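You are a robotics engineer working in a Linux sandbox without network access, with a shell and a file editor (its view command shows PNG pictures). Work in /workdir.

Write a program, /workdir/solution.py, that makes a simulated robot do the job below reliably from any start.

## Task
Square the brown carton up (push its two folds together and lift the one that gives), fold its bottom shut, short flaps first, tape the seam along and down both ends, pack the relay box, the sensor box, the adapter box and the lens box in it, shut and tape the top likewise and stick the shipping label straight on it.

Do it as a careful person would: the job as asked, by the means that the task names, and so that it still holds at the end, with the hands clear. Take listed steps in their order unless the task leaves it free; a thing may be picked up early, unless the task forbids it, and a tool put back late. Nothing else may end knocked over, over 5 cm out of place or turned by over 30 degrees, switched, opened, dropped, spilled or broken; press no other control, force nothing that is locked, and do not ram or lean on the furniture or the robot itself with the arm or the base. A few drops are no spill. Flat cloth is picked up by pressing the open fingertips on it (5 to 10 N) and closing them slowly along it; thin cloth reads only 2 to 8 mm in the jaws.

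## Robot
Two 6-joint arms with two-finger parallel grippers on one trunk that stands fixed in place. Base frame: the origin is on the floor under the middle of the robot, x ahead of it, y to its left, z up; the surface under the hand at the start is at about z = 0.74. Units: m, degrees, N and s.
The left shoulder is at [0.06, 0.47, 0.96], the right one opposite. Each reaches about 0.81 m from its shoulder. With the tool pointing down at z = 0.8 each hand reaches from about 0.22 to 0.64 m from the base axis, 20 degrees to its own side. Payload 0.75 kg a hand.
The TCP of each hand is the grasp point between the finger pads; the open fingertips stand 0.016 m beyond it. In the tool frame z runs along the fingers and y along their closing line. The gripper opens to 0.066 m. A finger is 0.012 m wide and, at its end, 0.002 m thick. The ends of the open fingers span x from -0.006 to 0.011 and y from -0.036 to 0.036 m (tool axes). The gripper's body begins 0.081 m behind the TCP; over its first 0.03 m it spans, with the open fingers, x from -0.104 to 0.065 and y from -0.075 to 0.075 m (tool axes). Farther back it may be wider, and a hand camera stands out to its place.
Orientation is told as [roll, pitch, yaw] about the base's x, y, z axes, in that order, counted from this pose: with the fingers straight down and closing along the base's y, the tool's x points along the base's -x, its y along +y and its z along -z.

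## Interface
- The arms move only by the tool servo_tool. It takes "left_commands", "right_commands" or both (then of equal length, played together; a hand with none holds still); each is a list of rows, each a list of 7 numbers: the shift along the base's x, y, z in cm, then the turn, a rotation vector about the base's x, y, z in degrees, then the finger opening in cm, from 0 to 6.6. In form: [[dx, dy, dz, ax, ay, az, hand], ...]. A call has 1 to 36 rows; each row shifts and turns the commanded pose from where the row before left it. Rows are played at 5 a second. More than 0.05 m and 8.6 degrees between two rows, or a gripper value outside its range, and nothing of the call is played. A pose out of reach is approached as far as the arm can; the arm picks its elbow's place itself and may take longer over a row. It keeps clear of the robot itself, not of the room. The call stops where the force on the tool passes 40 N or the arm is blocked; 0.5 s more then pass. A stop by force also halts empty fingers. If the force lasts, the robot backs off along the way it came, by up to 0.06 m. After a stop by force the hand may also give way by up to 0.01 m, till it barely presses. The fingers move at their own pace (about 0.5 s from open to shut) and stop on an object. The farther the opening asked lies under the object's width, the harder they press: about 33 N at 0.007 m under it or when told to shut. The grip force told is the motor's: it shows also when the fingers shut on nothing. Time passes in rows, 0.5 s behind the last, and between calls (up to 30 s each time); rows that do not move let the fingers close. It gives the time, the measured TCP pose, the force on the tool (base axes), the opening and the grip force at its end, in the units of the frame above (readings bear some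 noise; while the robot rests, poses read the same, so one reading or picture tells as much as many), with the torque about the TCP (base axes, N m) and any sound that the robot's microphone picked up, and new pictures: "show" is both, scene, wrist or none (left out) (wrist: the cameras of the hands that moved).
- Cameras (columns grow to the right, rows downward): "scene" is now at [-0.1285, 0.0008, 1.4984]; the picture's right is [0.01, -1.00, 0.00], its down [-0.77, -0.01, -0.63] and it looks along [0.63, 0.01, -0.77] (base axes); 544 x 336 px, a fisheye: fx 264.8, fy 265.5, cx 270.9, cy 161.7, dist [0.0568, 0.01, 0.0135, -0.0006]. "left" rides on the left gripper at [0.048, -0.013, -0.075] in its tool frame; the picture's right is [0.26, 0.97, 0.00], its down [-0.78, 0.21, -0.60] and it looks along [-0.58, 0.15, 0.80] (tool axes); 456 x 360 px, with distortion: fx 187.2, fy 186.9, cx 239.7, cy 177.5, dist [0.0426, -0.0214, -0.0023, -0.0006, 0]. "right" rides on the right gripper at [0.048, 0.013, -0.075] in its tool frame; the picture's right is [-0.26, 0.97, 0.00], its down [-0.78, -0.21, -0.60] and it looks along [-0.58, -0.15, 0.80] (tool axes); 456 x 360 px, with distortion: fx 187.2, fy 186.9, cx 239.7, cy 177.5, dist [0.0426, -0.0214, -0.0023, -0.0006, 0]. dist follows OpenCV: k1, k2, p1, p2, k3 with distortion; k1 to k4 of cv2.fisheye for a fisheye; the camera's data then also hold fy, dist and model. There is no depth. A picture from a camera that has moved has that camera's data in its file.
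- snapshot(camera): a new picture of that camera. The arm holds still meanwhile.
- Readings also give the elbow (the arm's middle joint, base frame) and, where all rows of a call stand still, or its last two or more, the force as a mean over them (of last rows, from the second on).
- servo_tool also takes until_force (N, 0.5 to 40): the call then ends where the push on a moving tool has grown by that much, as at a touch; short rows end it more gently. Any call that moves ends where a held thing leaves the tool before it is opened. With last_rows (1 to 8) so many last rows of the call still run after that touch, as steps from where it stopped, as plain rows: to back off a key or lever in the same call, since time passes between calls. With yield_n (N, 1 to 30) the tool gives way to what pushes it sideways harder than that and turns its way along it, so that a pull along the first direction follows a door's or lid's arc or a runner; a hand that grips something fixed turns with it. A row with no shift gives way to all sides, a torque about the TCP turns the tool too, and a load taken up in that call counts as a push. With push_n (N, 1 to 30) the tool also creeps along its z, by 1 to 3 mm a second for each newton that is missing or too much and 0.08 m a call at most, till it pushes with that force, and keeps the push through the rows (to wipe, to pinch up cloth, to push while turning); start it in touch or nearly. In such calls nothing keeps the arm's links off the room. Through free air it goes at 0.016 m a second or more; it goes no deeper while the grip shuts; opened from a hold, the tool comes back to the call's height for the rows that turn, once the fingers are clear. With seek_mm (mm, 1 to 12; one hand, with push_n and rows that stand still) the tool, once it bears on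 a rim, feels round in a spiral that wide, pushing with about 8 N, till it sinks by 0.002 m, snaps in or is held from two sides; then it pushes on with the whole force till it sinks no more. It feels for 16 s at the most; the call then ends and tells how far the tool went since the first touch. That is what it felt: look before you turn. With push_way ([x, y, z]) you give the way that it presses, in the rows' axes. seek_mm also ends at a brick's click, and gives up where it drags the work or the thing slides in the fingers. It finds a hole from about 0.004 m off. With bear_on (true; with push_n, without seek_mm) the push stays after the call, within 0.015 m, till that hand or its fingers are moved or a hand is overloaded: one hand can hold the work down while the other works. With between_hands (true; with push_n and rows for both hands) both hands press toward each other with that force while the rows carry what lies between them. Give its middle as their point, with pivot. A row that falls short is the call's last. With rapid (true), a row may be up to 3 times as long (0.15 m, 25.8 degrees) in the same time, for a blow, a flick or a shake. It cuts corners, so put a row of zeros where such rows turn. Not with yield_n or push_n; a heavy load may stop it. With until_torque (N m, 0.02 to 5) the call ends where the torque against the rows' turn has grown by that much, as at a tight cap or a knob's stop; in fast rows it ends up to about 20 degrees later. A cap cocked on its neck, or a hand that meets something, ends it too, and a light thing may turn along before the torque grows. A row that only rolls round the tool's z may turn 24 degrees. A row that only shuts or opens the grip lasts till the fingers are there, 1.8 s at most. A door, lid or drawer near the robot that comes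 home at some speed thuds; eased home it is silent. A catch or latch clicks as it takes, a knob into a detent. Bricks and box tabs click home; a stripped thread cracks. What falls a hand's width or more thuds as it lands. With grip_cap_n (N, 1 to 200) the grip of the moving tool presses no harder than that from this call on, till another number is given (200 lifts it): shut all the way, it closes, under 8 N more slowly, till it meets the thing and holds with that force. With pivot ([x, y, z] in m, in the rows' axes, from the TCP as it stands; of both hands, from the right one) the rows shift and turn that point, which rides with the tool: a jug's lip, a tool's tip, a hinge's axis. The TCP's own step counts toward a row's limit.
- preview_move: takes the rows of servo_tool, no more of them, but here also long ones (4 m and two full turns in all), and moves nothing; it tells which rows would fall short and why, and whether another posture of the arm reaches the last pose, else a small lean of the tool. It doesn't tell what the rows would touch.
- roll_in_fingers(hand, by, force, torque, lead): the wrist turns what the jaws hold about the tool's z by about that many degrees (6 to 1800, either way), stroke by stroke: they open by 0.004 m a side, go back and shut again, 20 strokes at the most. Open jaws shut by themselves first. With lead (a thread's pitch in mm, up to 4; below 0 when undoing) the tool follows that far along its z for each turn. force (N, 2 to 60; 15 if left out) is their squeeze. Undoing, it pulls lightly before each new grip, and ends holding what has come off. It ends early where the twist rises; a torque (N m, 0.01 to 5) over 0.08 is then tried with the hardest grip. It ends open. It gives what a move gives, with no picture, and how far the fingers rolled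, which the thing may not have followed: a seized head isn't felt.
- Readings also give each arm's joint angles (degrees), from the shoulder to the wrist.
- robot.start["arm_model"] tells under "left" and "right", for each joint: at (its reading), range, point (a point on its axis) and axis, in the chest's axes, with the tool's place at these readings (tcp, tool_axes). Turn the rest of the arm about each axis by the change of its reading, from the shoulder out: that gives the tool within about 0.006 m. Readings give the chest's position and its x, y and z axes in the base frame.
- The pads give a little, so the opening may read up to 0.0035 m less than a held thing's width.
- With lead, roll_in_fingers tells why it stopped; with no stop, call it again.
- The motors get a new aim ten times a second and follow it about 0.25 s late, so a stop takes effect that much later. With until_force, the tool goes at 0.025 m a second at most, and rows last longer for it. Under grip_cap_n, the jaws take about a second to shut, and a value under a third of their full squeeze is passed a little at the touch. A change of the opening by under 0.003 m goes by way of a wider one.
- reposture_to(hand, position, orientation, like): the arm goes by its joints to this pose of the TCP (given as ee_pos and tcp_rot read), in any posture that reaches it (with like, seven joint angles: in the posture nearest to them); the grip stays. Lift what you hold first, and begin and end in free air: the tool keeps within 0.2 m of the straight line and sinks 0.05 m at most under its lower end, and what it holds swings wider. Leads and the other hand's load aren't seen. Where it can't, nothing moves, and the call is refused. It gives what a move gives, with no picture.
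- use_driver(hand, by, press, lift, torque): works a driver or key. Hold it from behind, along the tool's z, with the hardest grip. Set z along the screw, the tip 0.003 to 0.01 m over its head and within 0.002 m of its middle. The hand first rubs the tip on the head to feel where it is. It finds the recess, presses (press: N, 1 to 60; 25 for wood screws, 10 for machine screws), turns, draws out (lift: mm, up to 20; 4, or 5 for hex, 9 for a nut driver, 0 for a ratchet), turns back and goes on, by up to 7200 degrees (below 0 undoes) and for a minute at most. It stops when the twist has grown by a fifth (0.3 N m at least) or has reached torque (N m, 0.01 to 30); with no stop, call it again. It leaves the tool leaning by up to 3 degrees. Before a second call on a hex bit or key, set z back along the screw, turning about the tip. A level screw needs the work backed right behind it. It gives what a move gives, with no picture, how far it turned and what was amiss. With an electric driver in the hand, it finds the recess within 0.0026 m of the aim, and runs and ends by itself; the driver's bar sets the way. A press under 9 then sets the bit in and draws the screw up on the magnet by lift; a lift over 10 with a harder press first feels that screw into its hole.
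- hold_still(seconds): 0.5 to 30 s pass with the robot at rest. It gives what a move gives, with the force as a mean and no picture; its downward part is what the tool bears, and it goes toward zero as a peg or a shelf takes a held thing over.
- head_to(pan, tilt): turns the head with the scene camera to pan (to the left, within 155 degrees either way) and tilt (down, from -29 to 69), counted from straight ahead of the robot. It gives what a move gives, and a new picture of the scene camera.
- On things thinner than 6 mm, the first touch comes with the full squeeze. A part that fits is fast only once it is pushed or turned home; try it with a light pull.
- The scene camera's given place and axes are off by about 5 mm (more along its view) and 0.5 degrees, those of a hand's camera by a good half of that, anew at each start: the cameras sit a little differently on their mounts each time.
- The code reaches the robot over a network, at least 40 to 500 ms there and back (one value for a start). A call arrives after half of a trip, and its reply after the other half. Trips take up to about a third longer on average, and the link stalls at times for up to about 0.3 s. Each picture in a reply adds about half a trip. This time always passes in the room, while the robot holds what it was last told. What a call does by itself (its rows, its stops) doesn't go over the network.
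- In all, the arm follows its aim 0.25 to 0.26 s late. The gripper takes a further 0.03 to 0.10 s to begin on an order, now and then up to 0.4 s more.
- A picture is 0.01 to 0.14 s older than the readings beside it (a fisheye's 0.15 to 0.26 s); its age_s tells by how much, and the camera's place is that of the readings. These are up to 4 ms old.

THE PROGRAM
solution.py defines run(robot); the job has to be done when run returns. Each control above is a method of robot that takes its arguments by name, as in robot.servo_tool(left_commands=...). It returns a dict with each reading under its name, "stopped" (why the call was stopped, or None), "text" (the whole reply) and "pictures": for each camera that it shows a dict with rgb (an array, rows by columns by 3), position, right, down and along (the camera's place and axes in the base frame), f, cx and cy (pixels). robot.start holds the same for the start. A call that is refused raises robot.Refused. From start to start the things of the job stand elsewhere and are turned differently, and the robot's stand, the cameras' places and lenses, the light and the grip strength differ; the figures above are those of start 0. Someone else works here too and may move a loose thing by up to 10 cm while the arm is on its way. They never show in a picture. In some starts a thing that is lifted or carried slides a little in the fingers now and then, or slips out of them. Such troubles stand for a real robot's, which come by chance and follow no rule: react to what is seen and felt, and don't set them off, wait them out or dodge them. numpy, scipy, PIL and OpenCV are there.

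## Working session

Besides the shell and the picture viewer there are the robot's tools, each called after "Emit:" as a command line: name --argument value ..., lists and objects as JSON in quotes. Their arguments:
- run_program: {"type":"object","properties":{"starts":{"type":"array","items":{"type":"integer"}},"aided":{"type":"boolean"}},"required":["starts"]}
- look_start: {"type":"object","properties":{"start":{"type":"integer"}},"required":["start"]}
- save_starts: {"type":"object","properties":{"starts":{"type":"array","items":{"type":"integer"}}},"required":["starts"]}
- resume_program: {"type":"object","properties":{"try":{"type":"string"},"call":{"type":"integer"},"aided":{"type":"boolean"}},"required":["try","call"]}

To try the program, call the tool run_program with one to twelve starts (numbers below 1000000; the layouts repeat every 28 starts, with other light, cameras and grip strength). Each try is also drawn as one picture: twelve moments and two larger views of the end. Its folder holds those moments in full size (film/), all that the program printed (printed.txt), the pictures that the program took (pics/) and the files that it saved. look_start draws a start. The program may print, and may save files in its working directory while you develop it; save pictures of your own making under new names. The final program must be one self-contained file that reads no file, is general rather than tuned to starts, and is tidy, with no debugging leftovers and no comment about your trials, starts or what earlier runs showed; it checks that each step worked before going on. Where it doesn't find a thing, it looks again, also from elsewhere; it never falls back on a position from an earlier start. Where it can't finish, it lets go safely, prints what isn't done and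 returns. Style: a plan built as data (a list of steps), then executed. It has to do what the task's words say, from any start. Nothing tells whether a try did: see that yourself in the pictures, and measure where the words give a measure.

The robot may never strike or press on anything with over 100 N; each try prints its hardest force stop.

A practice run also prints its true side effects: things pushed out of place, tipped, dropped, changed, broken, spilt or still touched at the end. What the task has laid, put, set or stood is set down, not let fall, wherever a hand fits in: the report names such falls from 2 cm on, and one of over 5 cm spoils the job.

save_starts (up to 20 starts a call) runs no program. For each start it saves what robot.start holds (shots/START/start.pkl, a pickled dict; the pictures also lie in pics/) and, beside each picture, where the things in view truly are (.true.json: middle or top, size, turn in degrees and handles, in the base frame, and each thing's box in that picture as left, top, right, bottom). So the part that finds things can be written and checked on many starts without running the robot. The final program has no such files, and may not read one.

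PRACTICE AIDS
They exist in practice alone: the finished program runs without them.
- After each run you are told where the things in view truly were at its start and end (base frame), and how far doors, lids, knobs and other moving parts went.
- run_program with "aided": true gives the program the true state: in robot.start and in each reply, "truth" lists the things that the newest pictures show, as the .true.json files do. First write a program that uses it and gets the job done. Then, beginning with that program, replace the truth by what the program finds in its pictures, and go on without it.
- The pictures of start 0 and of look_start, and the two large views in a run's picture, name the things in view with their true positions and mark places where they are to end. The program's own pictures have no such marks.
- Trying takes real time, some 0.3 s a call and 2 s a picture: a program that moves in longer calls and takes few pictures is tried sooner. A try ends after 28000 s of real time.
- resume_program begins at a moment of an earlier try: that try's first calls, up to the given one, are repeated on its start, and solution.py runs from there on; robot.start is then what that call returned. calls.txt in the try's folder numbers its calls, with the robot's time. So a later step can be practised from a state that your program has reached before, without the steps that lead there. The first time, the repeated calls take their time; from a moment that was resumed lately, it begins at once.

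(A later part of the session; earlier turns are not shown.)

View /workdir/view/a.png

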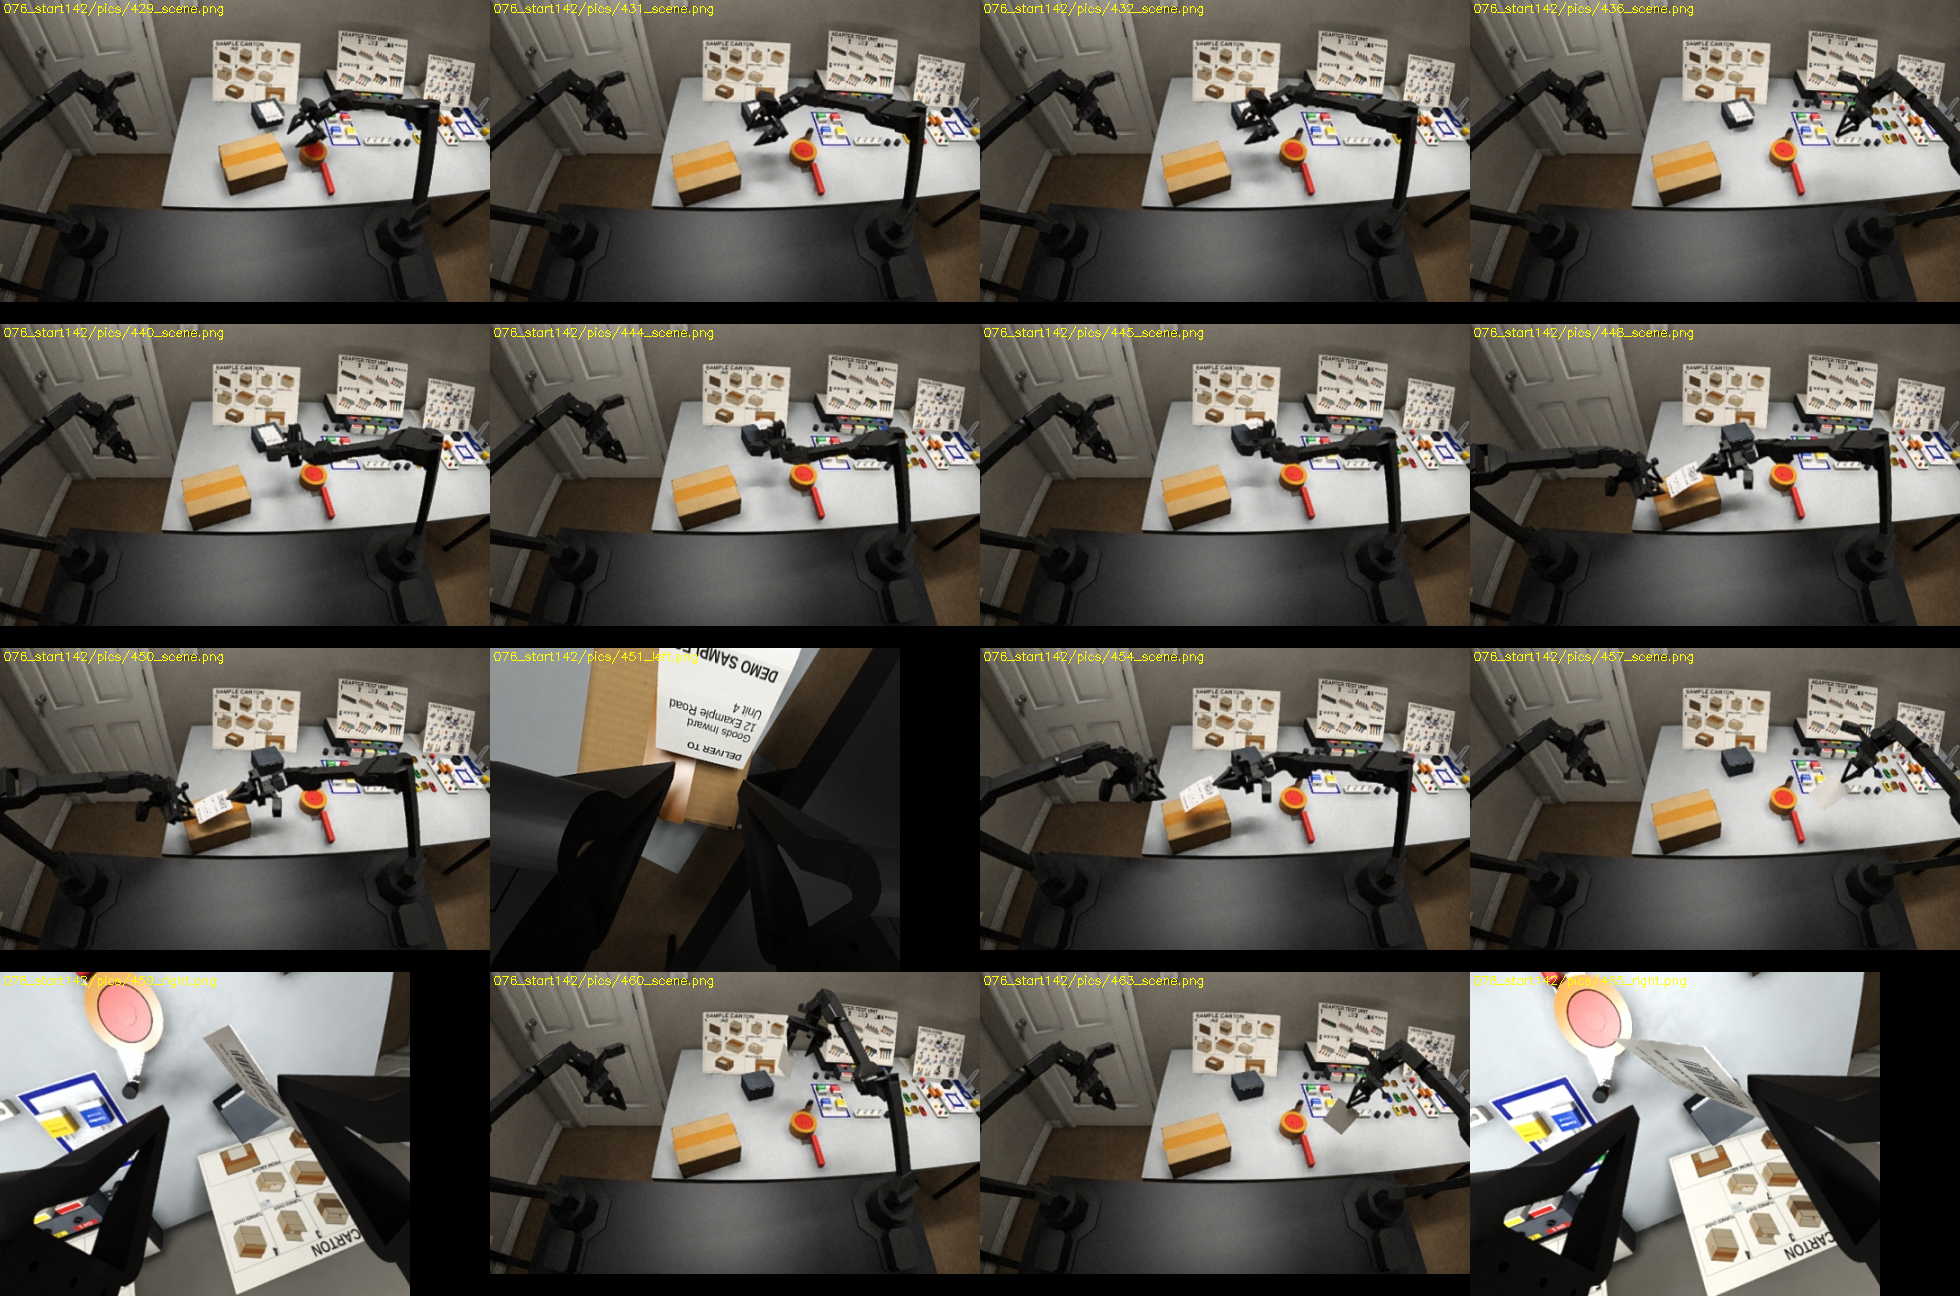

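```bash
cd /workdir && ls runs/076_start142/ runs/076_start142/film; sed -n 1,400p src/b_arms.py | head -330
```

```text
runs/076_start142/:
calls.txt
film
film.png
pics
printed.txt
solution.py

runs/076_start142/film:
00_0s.png
01_254s.png
02_485s.png
03_572s.png
04_681s.png
05_753s.png
06_798s.png
07_881s.png
08_893s.png
09_906s.png
10_934s.png
11_946s.png
# ---------------------------------------------------------------- the arms

class Arm:
    """Kinematics of one soft arm. All poses are those of the point between the fingertips."""

    JOINTS = [0, 1, 3, 4, 5, 6]
    PLAY = np.array([0.15, 0.15, 0.55, 0.2, 0.25, 0.18])
    PLAY_PER_LEVER = np.array([0, 2.2, 0, 0, 0, 0])
    SAG_PER_LEVER = np.array([0, 2.7, 1.5, 0, 0, 0])
    GIVE = np.array([0.4, 0.3, 0.2, 0.8, 0.5, 1.0])
    WRIST = np.array([0, 0, -0.216])
    BALLS = np.array([[0, 0, -0.05, 0.025], [0, -0.045, -0.125, 0.035], [0, 0.045, -0.125, 0.035],
                      [-0.075, 0, -0.145, 0.038], [0.046, 0, -0.091, 0.024], [0, 0, -0.17, 0.045]])

    def __init__(self, name, start):
        model, chest = start["arm_model"][name], np.array(start["chest position"])
        self.name = name
        self.zero = np.array(model["at"])[self.JOINTS]
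        self.range = np.array(model["range"])[self.JOINTS]
        self.points = np.array(model["point"])[self.JOINTS] + chest
        self.axes = unit(np.array(model["axis"])[self.JOINTS])
        self.shoulder = self.points[1]
        R = Rotation.from_matrix(np.array(model["tool_axes"]).T).as_matrix()
        self.tool = pose(np.array(model["tcp"]) + chest + R @ TIP, R)
        self.offset = np.zeros(6)
        self.carry()
        self.read(start)
        self.grip = min(OPEN, self.gap)
        self.restart()

    def carry(self, thing=None, balls=(), weight=0.0, middle=(0, 0, 0), contact=(0, 0, 0)):
        """Notes what the hand holds: its bulk, its weight, and the point with which it presses."""
        self.holds, self.load, self.weight = thing, np.reshape(balls, (-1, 4)), weight
        self.middle, self.contact = np.array(middle, float), np.array(contact, float)

    def read(self, reply):
        name = self.name
        R = Rotation.from_euler("xyz", reply[name + "_tcp_rot"], degrees=True).as_matrix() @ DOWN
        self.reading = pose(np.array(reply[name + "_ee_pos"]) + R @ TIP, R)
        self.q = self.ik(self.reading, np.array(reply[name + "_joint angles"])[self.JOINTS], 2)[0] + self.offset
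        self.now = self.fk(self.q)
        self.gap = reply[name + "_finger_gap"]

    def restart(self):
        """Goes on from where the hand is, as the robot does after a stop."""
        self.slip, self.push = np.zeros(6), np.zeros(3)
        self.command, self.goal, self.aim = self.fk(self.lead(self.q)), self.now.copy(), self.q.copy()

    def trim(self, slack):
        """Has the next move make up for what the hand, in free air, is off its goal by more than the slack."""
        off = self.now[:3, 3] - self.goal[:3, 3]
        if np.abs(off).max() > .0035: note("  trim", self.name, (off * 1000).round(1))  #D
        self.command = shifted(self.command, off - np.clip(off, -slack, slack))

    def chain(self, q):
        turns = from_rotvec(self.axes * (q - self.zero)[:, None])
        T, ways, points = np.eye(4), [], []
        for R, way, point in zip(turns, self.axes, self.points):
            ways.append(T[:3, :3] @ way)
            points.append(at(T, point))
            T = T @ pose(point - R @ point, R)
        return T @ self.tool, np.array(ways), np.array(points)

    def fk(self, q):
        return self.chain(q)[0]

    def limits(self):
        return self.range + self.offset[:, None] + [1.5, -1.5]

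    def ik(self, T, q, rounds=40, free_wrist=False):
        """Joint angles for a pose, from q on, and by how much they miss it."""
        limits = self.limits()
        if free_wrist:
            limits[3:] = -720, 720
        for _ in range(rounds):
            now, ways, points = self.chain(q)
            miss = np.r_[T[:3, 3] - now[:3, 3], 0.2 * np.radians(rotvec(T[:3, :3] @ now[:3, :3].T))]
            if np.linalg.norm(miss) < 5e-5:
                break
            J = np.vstack([np.cross(ways, now[:3, 3] - points).T, 0.2 * ways.T])
            step = np.degrees(J.T @ np.linalg.solve(J @ J.T + 5e-5 * np.eye(6), miss))
            q = np.clip(q + step * min(1.0, 20 / np.abs(step).max()), *limits.T)
        return q, np.linalg.norm(miss)

    def posture(self, T, bend=1):
        """The same without a first guess, with the wrist bent to the given side."""
        for wrist in ([0, 60, 0], [-90, -60, 0], [90, -60, 0], [0, -60, 180]):
            q, miss = self.ik(T, np.array([35.0, 20, 100, *wrist]), 80, free_wrist=True)
            if miss < 0.001 or self.stretch(T) > 0.605:
                break
        if wrap(q[4]) * bend < 0:
            q = q * [1, 1, 1, 1, -1, 1] + [0, 0, 0, 180, 0, 180]
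        return self.ik(T, np.clip(wrap(q), *self.limits().T))

    def stretch(self, T):
        return np.linalg.norm(at(T, self.WRIST) - self.shoulder)

    def balls(self, q, grip=None):
        """Balls that cover the forearm, the hand and its load: rows of x, y, z and radius."""
        T, _, points = self.chain(q)
        tips = [[0, side * (grip or self.grip) / 2, -0.01, 0.01] for side in (-1, 1)]
        hand = np.vstack([tips, self.BALLS, self.load])
        forearm = np.linspace(points[2], points[4], 6)
        return np.vstack([np.c_[at(T, hand[:, :3]), hand[:, 3]], np.c_[forearm, np.full(6, 0.04)]])

    def levers(self, q):
        """Each joint's lever for the weight of the hand."""
        T, ways, points = self.chain(q)
        return np.cross(ways, at(T, [0, 0, -0.126]) - points)[:, 2]

    def lead(self, q):
        """The angles to ask for so that sag, load and friction leave the joints at q."""
        lever = self.levers(q)
        play = self.PLAY + self.PLAY_PER_LEVER * np.abs(lever)
        T, ways, points = self.chain(q)
        give = self.GIVE * (np.cross(ways, at(T, self.contact) - points) @ self.push
                            + np.cross(ways, at(T, self.middle) - points)[:, 2] * self.weight)
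        return q - self.offset + self.SAG_PER_LEVER * lever + self.slip * play + give

    def command_for(self, q):
        self.slip, self.aim = np.clip(self.slip + (q - self.aim) / 0.06, -1, 1), q
        return self.fk(self.lead(q)) @ pose(-TIP)

    def row(self, q=None):
        """The next row for servo_tool, which takes the joints to q."""
        old = self.command @ pose(-TIP)
        new = old if q is None else self.command_for(q)
        far, angle = apart(old, new)
        new = between(old, new, min(1.0, 0.049 / max(far, 1e-9), 8.5 / max(angle, 1e-9)))
        self.command = new @ pose(TIP)
        shift, turn = new[:3, 3] - old[:3, 3], rotvec(new[:3, :3] @ old[:3, :3].T)
        return [float(v) for v in (*(100 * shift), *turn, min(6.6, 100 * self.grip))]

    def take_back(self, rows):
        """Goes on from where the hand is, after these rows were left out."""
        T = self.command @ pose(-TIP)
        for row in reversed(rows):
            T = pose(T[:3, 3] - np.array(row[:3]) / 100, from_rotvec(row[3:6]).T @ T[:3, :3])
        self.restart()
        self.command = T @ pose(TIP)


def within_reach(arm, T, limit=0.59):
    """The pose, leant toward the shoulder as far as it takes for the arm to reach it."""
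    axis = np.cross(Z, arm.shoulder - T[:3, 3])
    leant = [turned(T, T[:3, 3], axis, lean) for lean in range(0, 60, 2)]
    return next((U for U in leant if arm.stretch(U) < limit), leant[-1])


def finger_corners(grip):
    """Points on the bulging side of the two wedge-shaped fingers."""
    return np.array([(0.008 + 0.35 * back, side * (grip / 2 + outer * (0.002 + 0.36 * back)), -back)
                     for back in np.arange(0, 0.09, 0.012) for side in (-1, 1) for outer in (0, 1)])


def leg(step=0.03, rows=1, **aims):
    """A straight piece of a move.

    For either hand it may give the pose to end at (left), the opening (left_grip) and
    the force to put on what the hand touches (left_push). A hand not named holds still.
    """
    return dict(aims, step=step, rows=rows)


class Rig:
    """The robot: straight moves, moves through free air, pictures and sounds."""

    ROWS_PER_CALL = 36
    MARGIN = 0.025

    def __init__(self, robot):
        self.robot, self.readings = robot, dict(robot.start)
        self.arms = {hand: Arm(hand, self.readings) for hand in HANDS}
        self.left, self.right = self.arms["left"], self.arms["right"]
        self.mounts = {camera: np.eye(4) for camera in ("scene", *HANDS)}
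        self.whites, self.things, self.sounds = {}, [], ""

    def take(self, reply):
        self.readings.update(reply)
        self.sounds += " ".join(line for line in reply["text"].split("\n") if line.startswith("heard"))
        for arm in self.arms.values():
            arm.read(self.readings)
        return reply

    def heard(self, word):
        return word in self.sounds

    def wait(self, seconds):
        self.take(self.robot.hold_still(seconds=seconds))

    def look(self, camera):
        """A new picture, with the place at which its camera truly is."""
        view = View(self.take(self.robot.snapshot(camera=camera))["pictures"][camera])
        if camera in HANDS:
            view.T = self.arms[camera].now @ inv(self.arms[camera].reading) @ view.T
        view.T = view.T @ self.mounts[camera]
        if camera not in self.whites:
            self.whites[camera] = view.table_colour()
        view.balance(self.whites[camera])
        return view

    def play(self, rows):
        """Has the robot play rows. A row that falls short ends its call; if only by a little, the rest follows."""
        self.sounds, shortfalls = "", 0
        while any(rows.values()):
            commands = {hand + "_commands": part[:self.ROWS_PER_CALL] for hand, part in rows.items()}
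            reply = self.take(self.robot.servo_tool(**commands))
            if reply["stopped"]:
                for hand in rows:
                    self.arms[hand].restart()
                    if f"({hand} hand): the held thing left" in reply["stopped"]:
                        self.arms[hand].carry()
                raise Stopped(re.split(r";| \(the ", reply["stopped"])[0])
            short = re.search(r"out of reach.*\(row (\d+):.*short by ([\d.]+) m and ([\d.]+) degrees", reply["text"])
            rows = {hand: part[int(short[1]) if short else self.ROWS_PER_CALL:] for hand, part in rows.items()}
            shortfalls += bool(short)
            if short and (float(short[2]) > 0.009 or float(short[3]) > 5 or shortfalls > 5):
                for hand, part in rows.items():
                    self.arms[hand].take_back(part)
                raise Strayed("a hand could not follow its way")

    def go(self, *legs):
        """Moves the hands along straight legs."""
        rows = {hand: [] for hand in HANDS if any(key.startswith(hand) for part in legs for key in part)}
        for part in legs:
            count = part["rows"]
            for hand in rows:
                far, angle = apart(self.arms[hand].goal, part.get(hand, self.arms[hand].goal))
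                count = max(count, int(np.ceil(max(far / part["step"], angle / 5.5) - 1e-6)))
            for hand in rows:
                arm = self.arms[hand]
                arm.grip = part.get(hand + "_grip", arm.grip)
                if hand not in part and hand + "_push" not in part:
                    rows[hand] += [arm.row()] * count
                    continue
                start, end = arm.goal, part.get(hand, arm.goal)
                pushes = np.linspace(arm.push, part.get(hand + "_push", np.zeros(3)), count + 1)
                for k in range(1, count + 1):
                    arm.push = pushes[k]
                    q, _ = arm.ik(between(start, end, k / count), arm.aim)
                    miss = _  #D
                    if miss > .002 or np.abs(q - arm.aim).max() > 25: note("IK", hand, round(miss, 4), q.round(), once=1)  #D
                    rows[hand].append(arm.row(q))
                arm.goal = end
        self.play(rows)

    def insist(self, *legs):
        """The same, but where friction stops the move, it is taken up again from there."""
        for _ in range(2):
            try:
                return self.go(*legs)
            except Stopped:
                hand = next(hand for hand in HANDS if hand in legs[0])
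                nearest = np.argmin([apart(self.arms[hand].now, part[hand])[0] for part in legs])
                legs = legs[nearest:]
        return self.go(*legs)

    def clearance(self, hand, q, but=None):
        """How far an arm at q is from the table, the things on it but one, and the other arm."""
        arm, partner = (self.left, self.right) if hand == "left" else (self.right, self.left)
        balls, others = arm.balls(q), partner.balls(partner.aim)
        points = balls[:, :3]
        gaps = [points[:, 2] - TABLE, (np.linalg.norm(points[:, None] - others[:, :3], axis=2) - others[:, 3]).min(1)]
        gaps += [thing.distance(points) for thing in self.things if thing not in (arm.holds, but)]
        return (np.min(gaps, 0) - balls[:, 3]).min()

    def route(self, hand, q):
        """A way by the joints to q, arched as far as it takes to keep clear."""
        start, shares, best = self.arms[hand].aim, np.linspace(0, 1, 17), None
        ends = [self.clearance(hand, end) - 0.003 for end in (start, q)]
        wanted = np.minimum(self.MARGIN, np.minimum(ends[0] + 0.1 * shares, ends[1] + 0.1 * shares[::-1]))
        for lift, swing in itertools.product((0, 8, 16, 26, 36), (0, -15, -30)):
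            way = start + np.outer(shares, q - start) + np.outer(sin(180 * shares), [swing, -lift, 0, 0, 0, 0])
            room = min(self.clearance(hand, point) - least for point, least in zip(way, wanted))
            if best is None or room > best[0]:
                best = room, way
            if room >= 0:
                break
        if best[0] < 0 or lift or swing: note("route", hand, lift, swing, round(best[0], 3), np.round(ends, 3))  #D
        return best[1]

    def follow(self, hand, way):
        """Takes an arm along a list of joint angles, at an even pace."""
        arm = self.arms[hand]
        spans = [apart(arm.fk(a), arm.fk(b)) + (np.abs(b - a).max(),) for a, b in zip(way, way[1:])]
        times = np.r_[0, np.cumsum(np.max(np.array(spans) / [0.038, 7.0, 10.0], 1) + 1e-6)]
        moments = np.linspace(0, times[-1], int(times[-1]) + 2)[1:]
        arm.goal = arm.fk(way[-1])
        self.play({hand: [arm.row(np.array([np.interp(t, times, joint) for joint in way.T])) for t in moments]})

    def travel(self, hand, T, bend=1, grip=None):
        """Takes a hand through free air to a pose. Where the wrist hangs as it straightens, it is helped over."""
        arm = self.arms[hand]
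        q, miss = arm.posture(T, bend)
        if miss > .002: note("IK travel", hand, round(miss, 4), q.round())  #D
        expect(miss < 0.02, f"the {hand} hand cannot reach where it has to go")
        arm.grip, arm.push = arm.grip if grip is None else grip, np.zeros(3)
        way = self.route(hand, q)
        try:
            self.follow(hand, way)
        except Strayed:
            note("resync strayed", hand, arm.q.round(), q.round())  #D
            ahead = way[np.argmin([apart(arm.fk(point), arm.now)[0] for point in way]) + 1:]
            self.reposture(hand, next((point for point in ahead if point[4] * bend > 20), q))
            self.follow(hand, self.route(hand, q))
        if near(arm.now, arm.goal, 0.012, 3) and np.abs(arm.q - q).max() < 30:
            arm.trim(0.003)
        else:
            note("resync", hand, np.round(apart(arm.now, arm.goal), 3), arm.q.round(), q.round())  #D
            self.reposture(hand, q)

    def reposture(self, hand, q):
        """Has the robot itself take an arm to q, which also brings its command and ours together again."""
        arm = self.arms[hand]
        T = arm.command_for(q)
        angles = Rotation.from_matrix(T[:3, :3] @ DOWN).as_euler("xyz", degrees=True)
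        try:
            self.take(self.robot.reposture_to(hand=hand, position=T[:3, 3].tolist(), orientation=angles.tolist(),
                                              like=np.insert(q, 2, 0).tolist()))
        except self.robot.Refused as refusal:
            raise Trouble(f"the {hand} arm cannot get into its posture") from refusal
        arm.command, arm.goal = T @ pose(TIP), arm.fk(q)

    def lift(self, by, *hands):
        self.go(leg(**{hand: shifted(self.arms[hand].goal, Z * by) for hand in hands}))

    def park(self, *hands):
        """Takes hands to the side, where they hide nothing from the scene camera."""
        for hand in hands:
            side = SIDE[hand]
```

```bash
cd /workdir && cat src/c_vision.py; grep -n "label_shape" -A22 src/d_things.py | head -60; cat dev/lib.py
```

```text
# ---------------------------------------------------------------- pictures

# Hue, its half width, and the least saturation and brightness, once the table reads white.
COLOURS = {"card": (35, 14, 0.2, 0.1), "roll": (33, 14, 0.36, 0.1), "yellow": (49, 10, 0.3, 0.12),
           "green": (130, 35, 0.2, 0.1), "red": (2, 14, 0.3, 0.12), "blue": (228, 25, 0.25, 0.1)}


def ramp(values, middle, half_width):
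    return np.clip(0.5 + (values - middle) / (2 * half_width), 0, 1).astype(np.float32)


def sample(image, pixels):
    if not pixels.size:
        return np.zeros(pixels.shape[:-1] + image.shape[2:])
    flat = np.clip(pixels, -1e3, 1e4).astype(np.float32).reshape(-1, pixels.shape[-2], 2)
    parts = [cv2.remap(image, flat[k:k + 30000], None, cv2.INTER_LINEAR) for k in range(0, len(flat), 30000)]
    return np.concatenate(parts).reshape(pixels.shape[:-1] + image.shape[2:])


class View:
    """A picture with its camera. T is the camera's pose: right, down, along, place."""

    def __init__(self, picture):
        self.rgb = np.asarray(picture["rgb"], np.float32)
        self.fisheye = picture["model"] == "fisheye"
        self.dist = np.array(picture["dist"], float)
        self.focal, self.centre = np.array([picture["f"], picture["fy"]]), np.array([picture["cx"], picture["cy"]])
        self.T = pose(picture["position"], axes(picture["along"], x=np.array(picture["right"])))
        self.hue = self.saturation = self.value = None
        self.maps = {}

    def project(self, points, T=None):
        x, y, z = np.moveaxis(at(inv(self.T if T is None else T), points), -1, 0)
        d = self.dist
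        if self.fisheye:
            r = np.hypot(x, y) + 1e-12
            t = np.arctan2(r, z)
            k = t * (1 + d[0] * t ** 2 + d[1] * t ** 4 + d[2] * t ** 6 + d[3] * t ** 8) / r
            u, v = x * k, y * k
        else:
            z = np.maximum(z, np.hypot(x, y) / 2 + 1e-9)
            x, y = x / z, y / z
            r2 = x * x + y * y
            k = 1 + d[0] * np.minimum(r2, 2.5) + d[1] * np.minimum(r2, 2.5) ** 2 + d[4] * np.minimum(r2, 2.5) ** 3
            u = x * k + 2 * d[2] * x * y + d[3] * (r2 + 2 * x * x)
            v = y * k + 2 * d[3] * x * y + d[2] * (r2 + 2 * y * y)
        return np.stack([u, v], -1) * self.focal + self.centre

    def table_colour(self):
        """The colour of the bare table, and so the camera's white. Card may look as pale, but is always warmer."""
        spots = np.stack(np.meshgrid(np.arange(0.28, 0.7, 0.005), np.arange(-0.42, 0.25, 0.005), TABLE), -1)
        colours = sample(self.rgb, self.project(spots.reshape(-1, 3)))
        top = colours.max(1)
        pale = colours[(colours.min(1) > 0.66 * top) & (top > 90)]
        expect(len(pale) > 200, "the table is not in view")
        coolness = pale[:, 2] / pale[:, 0]
        grey = pale[coolness > 0.86 * np.percentile(coolness, 88)]
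        unclipped = grey[grey.max(1) < 250]
        tint = np.median(unit(unclipped if len(unclipped) > 50 else grey), 0)
        return tint / tint.max() * np.percentile(grey.max(1), 75)

    def balance(self, white):
        even = (self.rgb / white).astype(np.float32)
        self.hue, self.saturation, self.value = cv2.split(cv2.cvtColor(even, cv2.COLOR_RGB2HSV))

    def map(self, colour):
        """How much each pixel has this colour, from 0 to 1."""
        if colour not in self.maps:
            grey = 1 - ramp(self.saturation, 0.2, 0.06)
            if colour == "light":
                share = grey * (0.6 + 0.4 * ramp(self.value, 0.36, 0.08)) * ramp(self.value, 0.14, 0.04)
            elif colour == "white":
                share = grey * ramp(self.value, 0.75, 0.1)
            elif colour == "bright":
                share = np.maximum(ramp(self.value, 0.36, 0.08), ramp(self.saturation * self.value, 0.08, 0.03))
            else:
                hue, width, saturation, value = COLOURS[colour]
                share = ((1 - ramp(np.abs(wrap(self.hue - hue)), width, 4))
                         * ramp(self.saturation, saturation, 0.06) * ramp(self.value, value, 0.04))
            self.maps[colour] = cv2.GaussianBlur(share, (0, 0), 0.6)
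        return self.maps[colour]


class Rim:
    """Points on the outline that a shape, a list of prisms, shows to a camera.

    The outline is that against a background of the colour named behind. With none named,
    it is the outline of each coloured part against whatever else.
    """

    def __init__(self, shape, T, view, spacing=3.0, behind="light"):
        eye = at(inv(T), view.T[:3, 3])
        self.view, self.behind = view, behind
        points, ways, colours = [], [], []
        for body in shape:
            for a, b in body.edges if body.colour else ():
                pixel = np.linalg.norm(a - eye) / view.focal[0]
                count = int(np.linalg.norm(b - a) / pixel / spacing + 0.7)
                points += [a + (b - a) * (k + 0.5) / count for k in range(count)]
                ways += [b - a] * count
                colours += [body.colour] * count
        points, ways, colours = np.array(points), unit(ways), np.array(colours)
        across = unit(np.cross(ways, points - eye)) * np.linalg.norm(points - eye, axis=1)[:, None] / view.focal[0]

        def covered(*offsets):
            depths = np.array([[body.depth(eye, points + o * across) for body in shape] for o in offsets]).min(0)
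            alike = np.array([(colours == body.colour) | bool(behind) for body in shape])
            return np.any((depths < 0.97) | (alike & np.isfinite(depths)), 0)

        left, right = covered(-2, -0.05), covered(2, 0.05)
        keep = left != right
        self.points, self.colours = points[keep], colours[keep]
        self.ways = (ways * np.where(right, -1, 1)[:, None])[keep]

    def pixels(self, T, camera=None):
        """Where the points are in the picture, and the way out of the shape there."""
        spots = self.view.project(self.points @ np.swapaxes(T[..., :3, :3], -1, -2) + T[..., None, :3, 3], camera)
        ahead = (self.points + 0.001 * self.ways) @ np.swapaxes(T[..., :3, :3], -1, -2) + T[..., None, :3, 3]
        along = self.view.project(ahead, camera) - spots + 1e-9
        return spots, unit(along[..., ::-1] * [1, -1])

    def own_colour(self, pixels):
        """How much the picture has each point's colour at its pixels; the points run along the last axis but one."""
        shares = [sample(self.view.map(colour), pixels) * (self.colours == colour) for colour in set(self.colours)]
        return sum(shares, np.zeros(pixels.shape[:-1]))

    def background(self, pixels):
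        return sample(self.view.map(self.behind), pixels) if self.behind else 1 - self.own_colour(pixels)

    def shown(self, T):
        """Which points have no black thing, such as an arm, on or beside them."""
        spots, out = self.pixels(T)
        return sample(self.view.map("bright"), spots + np.array([-2, 2])[:, None, None] * out).min(0) > 0.5

    def score(self, poses, gap):
        """For each pose, the part of the outline that has the shape inside it and the background outside."""
        spots, out = self.pixels(poses)
        inner, outer = spots - gap * out, spots + gap * out
        inside, outside = self.own_colour(inner), self.background(outer)
        return np.mean(inside * outside - 0.3 * self.own_colour(outer), -1)

    def edges(self, T, reach, camera=None):
        """Finds the edge of the shape within reach pixels of each point: which points, where, and its normal."""
        spots, out = self.pixels(T, camera)
        offsets = np.arange(-reach - 2, reach + 2.1, 0.5)
        line = spots + offsets[:, None, None] * out
        inside, outside = self.own_colour(line), self.background(line)
        rgb = sample(self.view.rgb, line)
        slope = np.linalg.norm(rgb[5:-3] - rgb[3:-5], axis=-1)
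        fitting = np.maximum(inside[:-8], inside[2:-6]) * np.maximum(outside[8:], outside[6:-2])
        offsets = offsets[4:-4, None]
        best, each = np.argmax(fitting * slope / (1 + (offsets / reach) ** 2), 0), np.arange(len(spots))
        weights = np.maximum(slope - 0.5 * slope[best, each], 0) * (np.abs(offsets - offsets[best, 0]) < 1.3) + 1e-9
        found = fitting[best, each] > 0.35
        place = spots + out * (np.sum(weights * offsets, 0) / weights.sum(0))[:, None]
        return found, place[found], out[found]

    def misses(self, edges, T, camera=None):
        found, place, out = edges
        return np.sum((place - self.view.project(at(T, self.points[found]), camera)) * out, 1)


def improve(misses, x, spread, scale):
    """Robust Gauss-Newton steps on misses in pixels; spread is how far each unknown is expected to lie from 0."""
    spread, free = np.array(spread, float), np.flatnonzero(spread)
    now = misses(x)
    J = np.column_stack([(misses(x + 0.01 * spread * (np.arange(len(x)) == k)) - now) / 0.01 for k in free])
    step, scaled = np.zeros(len(free)), x[free] / spread[free]
    for _ in range(5):
        weights = 0.5 / (1 + ((now + J @ step) / scale) ** 2) / max(1.0, scale) ** 2
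        step = -np.linalg.solve(J.T @ (J * weights[:, None]) + np.eye(len(free)), J.T @ (weights * now) + scaled)
    x = x.copy()
    x[free] += step * spread[free]
    return x


def nudge(x):
    """The pose given by a shift and a rotation vector; two more numbers, if given, skew y along x and along z."""
    T = pose(x[:3], from_rotvec(x[3:6]))
    if len(x) > 6:
        T[:3, 0] += T[:3, 1] * np.radians(x[6])
        T[:3, 2] += T[:3, 1] * np.radians(x[7])
    return T


def on_table(shift=0.02, turn=10.0, skew=0.0, lean=0.0):
    """The freedom of a thing that rests on the table, as a spread for fit."""
    return [shift, shift, 0, 0, 0, turn, skew, lean]


class Fit:
    """The pose T near a guess at which a shape's outline lies on the edges in the pictures.

    Its quality is the part of the outline, as far as nothing dark hides it, that does so.
    """

    def __init__(self, views, shape, guess, spread, reach=4, behind="light", pivot=np.zeros(3)):
        def moved(x):
            return guess @ pose(pivot) @ nudge(x) @ pose(-pivot)

        x, spread = np.zeros(9), [*spread, 0.3]
        for reach in [reach * 0.6 ** k for k in range(8) if reach * 0.6 ** k > 3] + [3, 2.5, 2]:
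            self.rims = [Rim(shape, moved(x), view, 2.0, behind) for view in views]
            self.edges = [rim.edges(moved(x), reach) for rim in self.rims]
            x = improve(lambda v: self.misses(moved(v)) - v[8], x, spread, max(0.5, reach / 3))
        self.T, self.lean = moved(x[:6]), x[7]
        self.count = int(np.sum(np.abs(self.misses(moved(x)) - x[8]) < 0.9))
        shown = sum(np.sum(found | rim.shown(moved(x))) for rim, (found, _, _) in zip(self.rims, self.edges))
        self.quality = self.count / max(shown, 0.4 * sum(len(rim.points) for rim in self.rims), 1)
        self.x, self.full = x, moved(x)  #D

    def misses(self, T):
        return np.concatenate([rim.misses(edges, T) for rim, edges in zip(self.rims, self.edges)])


def search(view, shape, centre, shift, turn, behind="light"):
    """The few poses on a grid about a level pose at which a shape suits the picture best."""
    pixel = np.linalg.norm(centre[:3, 3] - view.T[:3, 3]) / view.focal[0]
    size = max(np.linalg.norm(body.corners[:, :2], axis=1).max() for body in shape)
    step = max(2 * pixel, min(shift / 12, size / 6))
    steps = np.arange(-round(shift / step), round(shift / step) + 1) * step
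    shifts = np.stack(np.meshgrid(steps, steps, 0.0), -1).reshape(-1, 3)
    count, found = round(np.radians(turn) * size / step), []
    for angle in np.arange(-count, count + 1) * np.degrees(step / size):
        T = centre @ pose(R=rot(Z, angle))
        poses = np.repeat(T[None], len(shifts), 0)
        poses[:, :3, 3] += shifts
        scores = Rim(shape, T, view, size / pixel / 6, behind).score(poses, 0.7 * step / pixel)
        found += [(scores[k], poses[k]) for k in np.argsort(-scores)[:2]]
    return [T for _, T in sorted(found, key=lambda entry: -entry[0])[:4]], 1.5 * step / pixel + 1


def locate(view, shape, centre, shift, turn, spread=on_table(), behind="light"):
    """Searches for a shape and fits it."""
    guesses, reach = search(view, shape, centre, shift, turn, behind)
    return max((Fit([view], shape, T, spread, reach, behind) for T in guesses), key=lambda fit: fit.quality)


71:def label_shape():
72-    """The label, with x from the end that overhangs its feeder to the other."""
73-    return [block(both(LABEL / 2), both(0.038), (-0.0003, 0), colour="white")]
74-
75-
76-class Thing:
77-    """Something on the table: its shape, its pose T when last seen, and how it is looked for."""
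78-
79-    def __init__(self, name, shape, T, quality, turn, behind="light", bulk=()):
80-        self.name, self.shape, self.T, self.area, self.bulk = name, shape, T, T[:3, 3], list(bulk)
81-        self.quality, self.turn, self.behind, self.spread = quality, turn, behind, on_table()
82-
83-    def distance(self, points):
84-        points = at(inv(self.T), points)
85-        return np.min([body.distance(points) for body in self.shape + self.bulk], 0)
86-
87-
88-class Carton(Thing):
89-    """The carton, whose shape changes from step to step. Its pose is level and on the table."""
90-
91-    def __init__(self):
92-        super().__init__("carton", flat_carton(), level(0.4, -0.05, 0), 0.55, 45)
93-        self.opening, self.stance, self.lower, self.upper = 2, None, None, None
import json,pickle,glob,sys,time,os
def note(*a,**k): print(*a)
for f in sorted(glob.glob('/workdir/src/*.py')): exec(compile(open(f).read(),f,'exec'))
sys.path.insert(0,'/workdir/dev')
from mont import mont
np.set_printoptions(precision=4,suppress=True,linewidth=200)
def loadv(f,white=None):
    c=json.load(open(f[:-4]+'.json')); c['rgb']=cv2.imread(f)[:,:,::-1].copy(); v=View(c); v.balance(v.table_colour() if white is None else white); return v
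def canvas(v,s=2): return cv2.resize(v.rgb[:,:,::-1].astype(np.uint8),None,fx=s,fy=s,interpolation=cv2.INTER_CUBIC)
def dots(im,uv,col,s=2,r=1):
    for p in np.reshape(uv,(-1,2)):
        if np.abs(p).max()<5000: cv2.circle(im,(int((p[0]+.5)*s*8-4),int((p[1]+.5)*s*8-4)),int(r*8),col,-1,cv2.LINE_AA,3)
def draw(im,fit,s=2,k=0,r=1):
    rim,e=fit.rims[k],fit.edges[k];uv=rim.pixels(fit.full)[0];ok=np.zeros(len(uv),bool);ok[e[0]]=np.abs(rim.misses(e,fit.full)-fit.x[8])<.8
    dots(im,uv[ok],(0,255,0),s,r);dots(im,uv[~ok],(255,0,255),s,r)
def recs(run):
    f=open(sorted(glob.glob(f'/workdir/runs/{run}*'))[0]+'/rec.pkl','rb');out=[]
    while True:
        try: out.append(pickle.load(f))
        except EOFError: return out
def show(T): return '(%.1f %.1f %.1f y%.1f)'%(*(T[:3,3]*1000),yaw_of(T))
class Player:
    """a rig that only reads what a run recorded"""
    Refused=KeyError
    def __init__(s,run): s.R=recs(run);s.start=s.R[0];s.k=0
    def snapshot(s,camera): return s.R[s.k][2]
def shots_of(run,upto=None):
    P=Player(run);rig=Rig(P);out=[]
    for k in range(1,upto or len(P.R)):
        P.k=k;n,kw,r=P.R[k]
        if n=='snapshot':
            c=kw['camera'];v=rig.look(c);out.append((c,rig.arms[c].q if c in HANDS else None,v))
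        else: rig.take(r)
    return rig,out,P
def rig22(run):
    """rig for old runs on start 22 with the calibration of 041"""
    if not os.path.exists('/tmp/c22.pkl'):
        rig,S,P=shots_of('041_start22');adjust(rig,S[:-1],locate(S[0][2],flat_carton(),level(.4,-.05,0),.16,45).T)
        pickle.dump((rig.mounts,{h:a.offset for h,a in rig.arms.items()},rig.whites),open('/tmp/c22.pkl','wb'))
    m,o,w=pickle.load(open('/tmp/c22.pkl','rb'));P=Player(run);rig=Rig(P);rig.mounts=m;rig.whites=w
    for h in HANDS: rig.arms[h].offset=o[h]
    return rig,P
def view_at(rig,P,k):
    for j in range(max(1,k-6),k): rig.readings.update(P.R[j][2])
    P.k=k;return rig.look(P.R[k][1]['camera'])
def truth_at(P,k): return {t['name'].replace('brown carton','c').strip():t for t in P.R[k][2].get('truth',[])}
def job_at(run,n):
    exec(open('/workdir/dev/restore.py').read(),globals());d={};exec(open(f'/workdir/dev/st/{run}_{n}.py').read(),d)
    P=Player.__new__(Player);P.start=pickle.load(open(f'/workdir/runs/{run}/rec.pkl','rb'));job=Job(P);restore(job,d['STATE']);return job
```

```bash
cd /workdir && cat src/e_survey.py; grep -h "^.*label \[" runs/07[25]_*/log.txt | head -30; grep -h "twist" runs/0[67]*_*/log.txt | tail -50; python3 dev/mont.py view/a.png 2 4 130,110,330,230 runs/076_start142/pics/448_scene.png runs/076_start142/pics/450_scene.png; cat runs/076_start142/pics/451_left.json
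```

```text
# ---------------------------------------------------------------- finding things

# Places for a hand's camera, from the middle of the flat carton, and its roll there.
VIEWPOINTS = {
    "left": [(-0.15, -0.05, 0.28, -120), (-0.15, 0.2, 0.2, -30), (0.05, 0.25, 0.2, 0), (0.05, 0.25, 0.2, -150),
             (0.15, 0.15, 0.2, -120), (-0.2, -0.05, 0.2, -60), (-0.2, 0.1, 0.24, 90)],
    "right": [(-0.2, 0.0, 0.2, -60), (-0.2, 0.1, 0.2, 30), (0.15, -0.2, 0.2, 120), (0.0, -0.25, 0.2, 180),
              (-0.05, -0.25, 0.2, 30), (-0.1, 0.1, 0.24, 150), (0.05, -0.25, 0.2, 0)]}


def eye_pose(hand, eye, target, roll):
    """The pose in which a hand's camera is at the eye and sees the target beside the fingers."""
    R = axes(np.subtract(target, eye), x=-X) @ rot(Z, roll) @ rot(Y, 25)
    return pose(eye - R @ (np.array([0.048, -0.013 * SIDE[hand], -0.075]) - TIP), R)


def adjust(rig, shots, carton):
    """Finds the joints' offsets and the cameras' mounts that explain all pictures of the flat carton.

    Takes them over, and gives the part of the outline that they explain for the worst camera.
    """
    cameras = (*HANDS, "scene")
    joints, hand_mount, head_mount = [0.8, 0.4, 0.4, 2.0, 1.3, 3.5], [0.003] * 3 + [0.3] * 3, [0.006] * 3 + [0.6] * 3
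    spread = np.r_[joints * 2, hand_mount * 2, head_mount, on_table(0.05, 10)[:6], [0.3] * 3]
    x = np.zeros(len(spread))

    def camera_pose(camera, q, view, x):
        k = cameras.index(camera)
        moved = np.eye(4) if q is None else rig.arms[camera].fk(q + x[6 * k:6 * k + 6]) @ inv(rig.arms[camera].fk(q))
        return moved @ view.T @ nudge(x[12 + 6 * k:18 + 6 * k])

    def misses(x):
        return [rim.misses(found, carton @ nudge(x[30:36]), camera_pose(*shot, x)) - x[36 + cameras.index(shot[0])]
                for shot, rim, found in zip(shots, rims, edges)]

    rims = [Rim(flat_carton(), carton, view, 3.0 if q is None else 6.0) for _, q, view in shots]
    for reach in (32, 24, 16, 10, 6, 3, 2.5, 2):
        edges = [rim.edges(carton @ nudge(x[30:36]), reach, camera_pose(*shot, x)) for shot, rim in zip(shots, rims)]
        x = improve(lambda v: np.concatenate(misses(v)), x, spread, max(0.5, reach / 4))
    for k, camera in enumerate(cameras):
        rig.mounts[camera] = rig.mounts[camera] @ nudge(x[12 + 6 * k:18 + 6 * k])
    for k, arm in enumerate(rig.arms.values()):
        arm.offset = arm.offset + x[6 * k:6 * k + 6]
        arm.read(rig.readings)
        arm.aim = arm.aim + x[6 * k:6 * k + 6]
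        arm.goal = arm.fk(arm.aim)
    good = {}
    for camera in cameras:
        errors = np.concatenate([part for shot, part in zip(shots, misses(x)) if shot[0] == camera])
        outline = sum(len(rim.points) for shot, rim in zip(shots, rims) if shot[0] == camera)
        good[camera] = np.sum(np.abs(errors) < 1.2) / max(len(errors), 0.35 * outline)
    note("adjust", x[:12].round(2), (x[12:30] * np.tile([1e3] * 3 + [1] * 3, 3)).round(1), x[36:].round(2), {k: round(v, 2) for k, v in good.items()}, show(carton @ nudge(x[30:36])))  #D
    adjust.last = (shots, rims, edges, misses(x), [camera_pose(*s, x) for s in shots], carton @ nudge(x[30:36]), x)  #D
    return min(good.values())


class Job(Rig):
    """The robot with what it knows of the things of the job."""

    def __init__(self, robot):
        super().__init__(robot)
        feeder = block((-0.033, 0.085), both(0.06), (-FEEDER, 0))
        self.carton = Carton()
        self.gun = Thing("tape gun", gun_shape(), level(0.6, -0.33, 0, TABLE + 0.029), 0.5, 180)
        self.label = Thing("label", label_shape(), level(0.64, -0.1, 0, TABLE + FEEDER), 0.6, 45, None, [feeder])
        self.boxes = {name: Thing(name + " box", box_shape(name), level(0.5, 0.1, 0), 0.42, 90) for name in BOXES}
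        self.things.append(Thing("robot's deck", [block((-0.3, 0.205), both(0.6), (0, 0.835))], np.eye(4), 0, 0))
        self.edge = self.gun_place = self.gun_grip = self.middle = self.label_turn = None
        self.gun_lie, self.taken_at = FLAT, {}

    def place(self, x, y, yaw, z=TABLE):
        """A place for the carton. It moves with the table, as far as the arms can follow."""
        aside = self.edge - np.clip(self.edge, 0.28, 0.31)
        return level(x, y + np.clip(aside, -0.02, 0.04), yaw, z)

    def free_hands(self):
        return [hand for hand in HANDS if self.arms[hand].holds is None]

    def outlooks(self, thing, cameras):
        """Pictures in which a thing may show: as the robot stands, with the hands aside, and from above it."""
        yield [self.look(camera) for camera in cameras]
        note("look again for", thing.name)  #D
        for hand in self.free_hands():
            if self.arms[hand].goal[2, 3] < 0.95:
                self.lift(0.05, hand)
            self.park(hand)
        yield [self.look("scene")]
        for hand in sorted(self.free_hands(), key=lambda hand: -SIDE[hand] * thing.T[1, 3])[:1]:
            target = thing.T[:3, 3]
            self.travel(hand, eye_pose(hand, target + [-0.14, 0.1 * SIDE[hand], 0.34], target, 0), grip=OPEN)
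            yield [self.look(hand)]

    def best_fit(self, thing, views):
        """Looks for a thing where it was, then around there, then all over its part of the table."""
        fits, centre = [], pose(thing.area, thing.T[:3, :3])
        for T, shift, turn in ((thing.T, 0.015, 6), (thing.T, 0.13, thing.turn), (centre, 0.22, thing.turn)):
            guesses = [locate(view, thing.shape, T, shift, turn, thing.spread, thing.behind).T for view in views]
            fits += [Fit(views, thing.shape, T, thing.spread, 3 * len(views), thing.behind) for T in guesses]
            best = max(fits, key=lambda fit: fit.count * fit.quality)
            if best.quality > (0.85 if shift < 0.1 else thing.quality + 0.15) and thing in self.things:
                break
        return best

    def find(self, thing, *cameras):
        """Looks where a thing is now, and gives its pose."""
        for number, views in enumerate(self.outlooks(thing, cameras or ["scene"])):
            best = self.best_fit(thing, views)
            seen(thing, best)  #D
            surprise = number == 0 and thing in self.things and apart(best.T, thing.T)[0] > 0.03
            if best.quality >= thing.quality + 0.25 * surprise:
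                thing.T = best.T
                if thing is self.carton and abs(wrap(yaw_of(best.T) - 50)) > 90 and thing.upper == SHUT:
                    thing.T = best.T @ pose(R=rot(Z, 180))
                self.things += [thing] * (thing not in self.things)
                return thing.T
        raise Trouble(f"the {thing.name} is not to be seen as it should be")

    def approach(self, thing, hover, *cameras):
        """Has hover take the hands near a thing, till a new look finds it where it was before they came."""
        for _ in range(4):
            hover(thing.T)
            before, goals = thing.T, [arm.goal for arm in self.arms.values()]
            if near(before, self.find(thing, *cameras), 0.015, 10):
                if any(arm.goal is not goal for arm, goal in zip(self.arms.values(), goals)):
                    hover(thing.T)
                return thing.T
            note("MOVED", thing.name)  #D
        raise Trouble(f"the {thing.name} does not stay in one place")


def calibrate(job):
    """Learns how the joints and the cameras truly sit, from pictures of the flat carton."""
    job.take(job.robot.head_to(pan=0, tilt=50))
    job.park(*HANDS)
    carton = job.find(job.carton)
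    shots = [("scene", None, job.look("scene"))]
    for hand in HANDS:
        for *eye, roll in VIEWPOINTS[hand]:
            T = eye_pose(hand, carton[:3, 3] + eye, carton[:3, 3], roll)
            if job.arms[hand].posture(T)[1] < 0.01:
                job.travel(hand, T, grip=OPEN)
                view = job.look(hand)
                shots.append((hand, job.arms[hand].q, view))
        job.park(hand)
    expect(near(carton, job.find(job.carton), 0.004, 1.5), "the carton was moved meanwhile")
    expect(adjust(job, shots, carton) > 0.65, "the cameras do not agree with each other")


def left_edge(view):
    """How far the table reaches to the left."""
    ys = np.arange(0, 0.45, 0.002)
    spots = np.array([[(x, y, TABLE) for x in np.arange(0.265, 0.42, 0.005)] for y in ys])
    bare = np.percentile(sample(view.map("light"), view.project(spots)), 90, axis=1)
    return ys[np.argmax(np.cumsum(bare - 0.15))]


def find_all(job):
    job.edge = left_edge(job.look("scene"))
    note("edge", job.edge)  #D
    expect(job.edge > 0.1, "the table's edge is not to be seen")
    for thing in (job.carton, job.gun, job.label, *job.boxes.values()):
        job.find(thing)


#454 label (284.3 81.0 902.8 y108.4) 0.76 twist -0.1 [0.285, 0.078, 0.898] 19.0
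#421 label (306.3 80.6 898.3 y107.6) 0.64 twist -1.3 None None
#410 label (306.5 81.0 902.1 y104.1) 0.77 twist -1.3 None None
#428 label (308.7 73.1 902.3 y109.2) 0.71 twist 0.3 None None
#415 label (305.5 86.0 899.1 y106.8) 0.75 twist -0.4 None None
#428 label (307.6 76.0 899.2 y110.3) 0.62 twist 0.7 None None
#414 label (298.9 76.1 898.0 y106.5) 0.68 twist -0.8 None None
#410 label (285.2 76.3 900.0 y104.8) 0.84 twist -0.3 None None
#441 label (306.9 82.1 904.3 y106.9) 0.68 twist 0.6 None None
#422 label (311.7 84.6 902.7 y107.7) 0.73 twist 1.9 None None
#427 label (300.5 30.6 901.9 y108.3) 0.62 twist 0.3 None None
#409 label (314.8 86.4 901.5 y106.6) 0.65 twist -1.1 None None
#462 label (307.8 78.6 908.7 y101.7) 0.68 twist -3.7 None None
#426 label (295.1 84.0 910.3 y103.2) 0.74 twist -2.1 None None
#447 label (303.9 86.2 900.4 y110.0) 0.88 twist 1.9 None None
#444 label (301.9 78.5 902.2 y109.4) 0.68 twist 0.5 None None
#466 label (316.7 74.3 902.4 y109.8) 0.49 twist -0.5 None None
#413 label (310.6 78.0 897.5 y102.8) 0.76 twist -2.8 None None
{"position": [0.3064, 0.157, 1.0171], "right": [-0.8446, -0.5172, 0.139], "down": [-0.5023, 0.8549, 0.1293], "along": [-0.1857, 0.0394, -0.9818], "f": 187.2, "cx": 239.7, "cy": 177.5, "fy": 186.9, "dist": [0.0426, -0.0214, -0.0023, -0.0006, 0], "model": "radial", "age_s": 0.103}
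```

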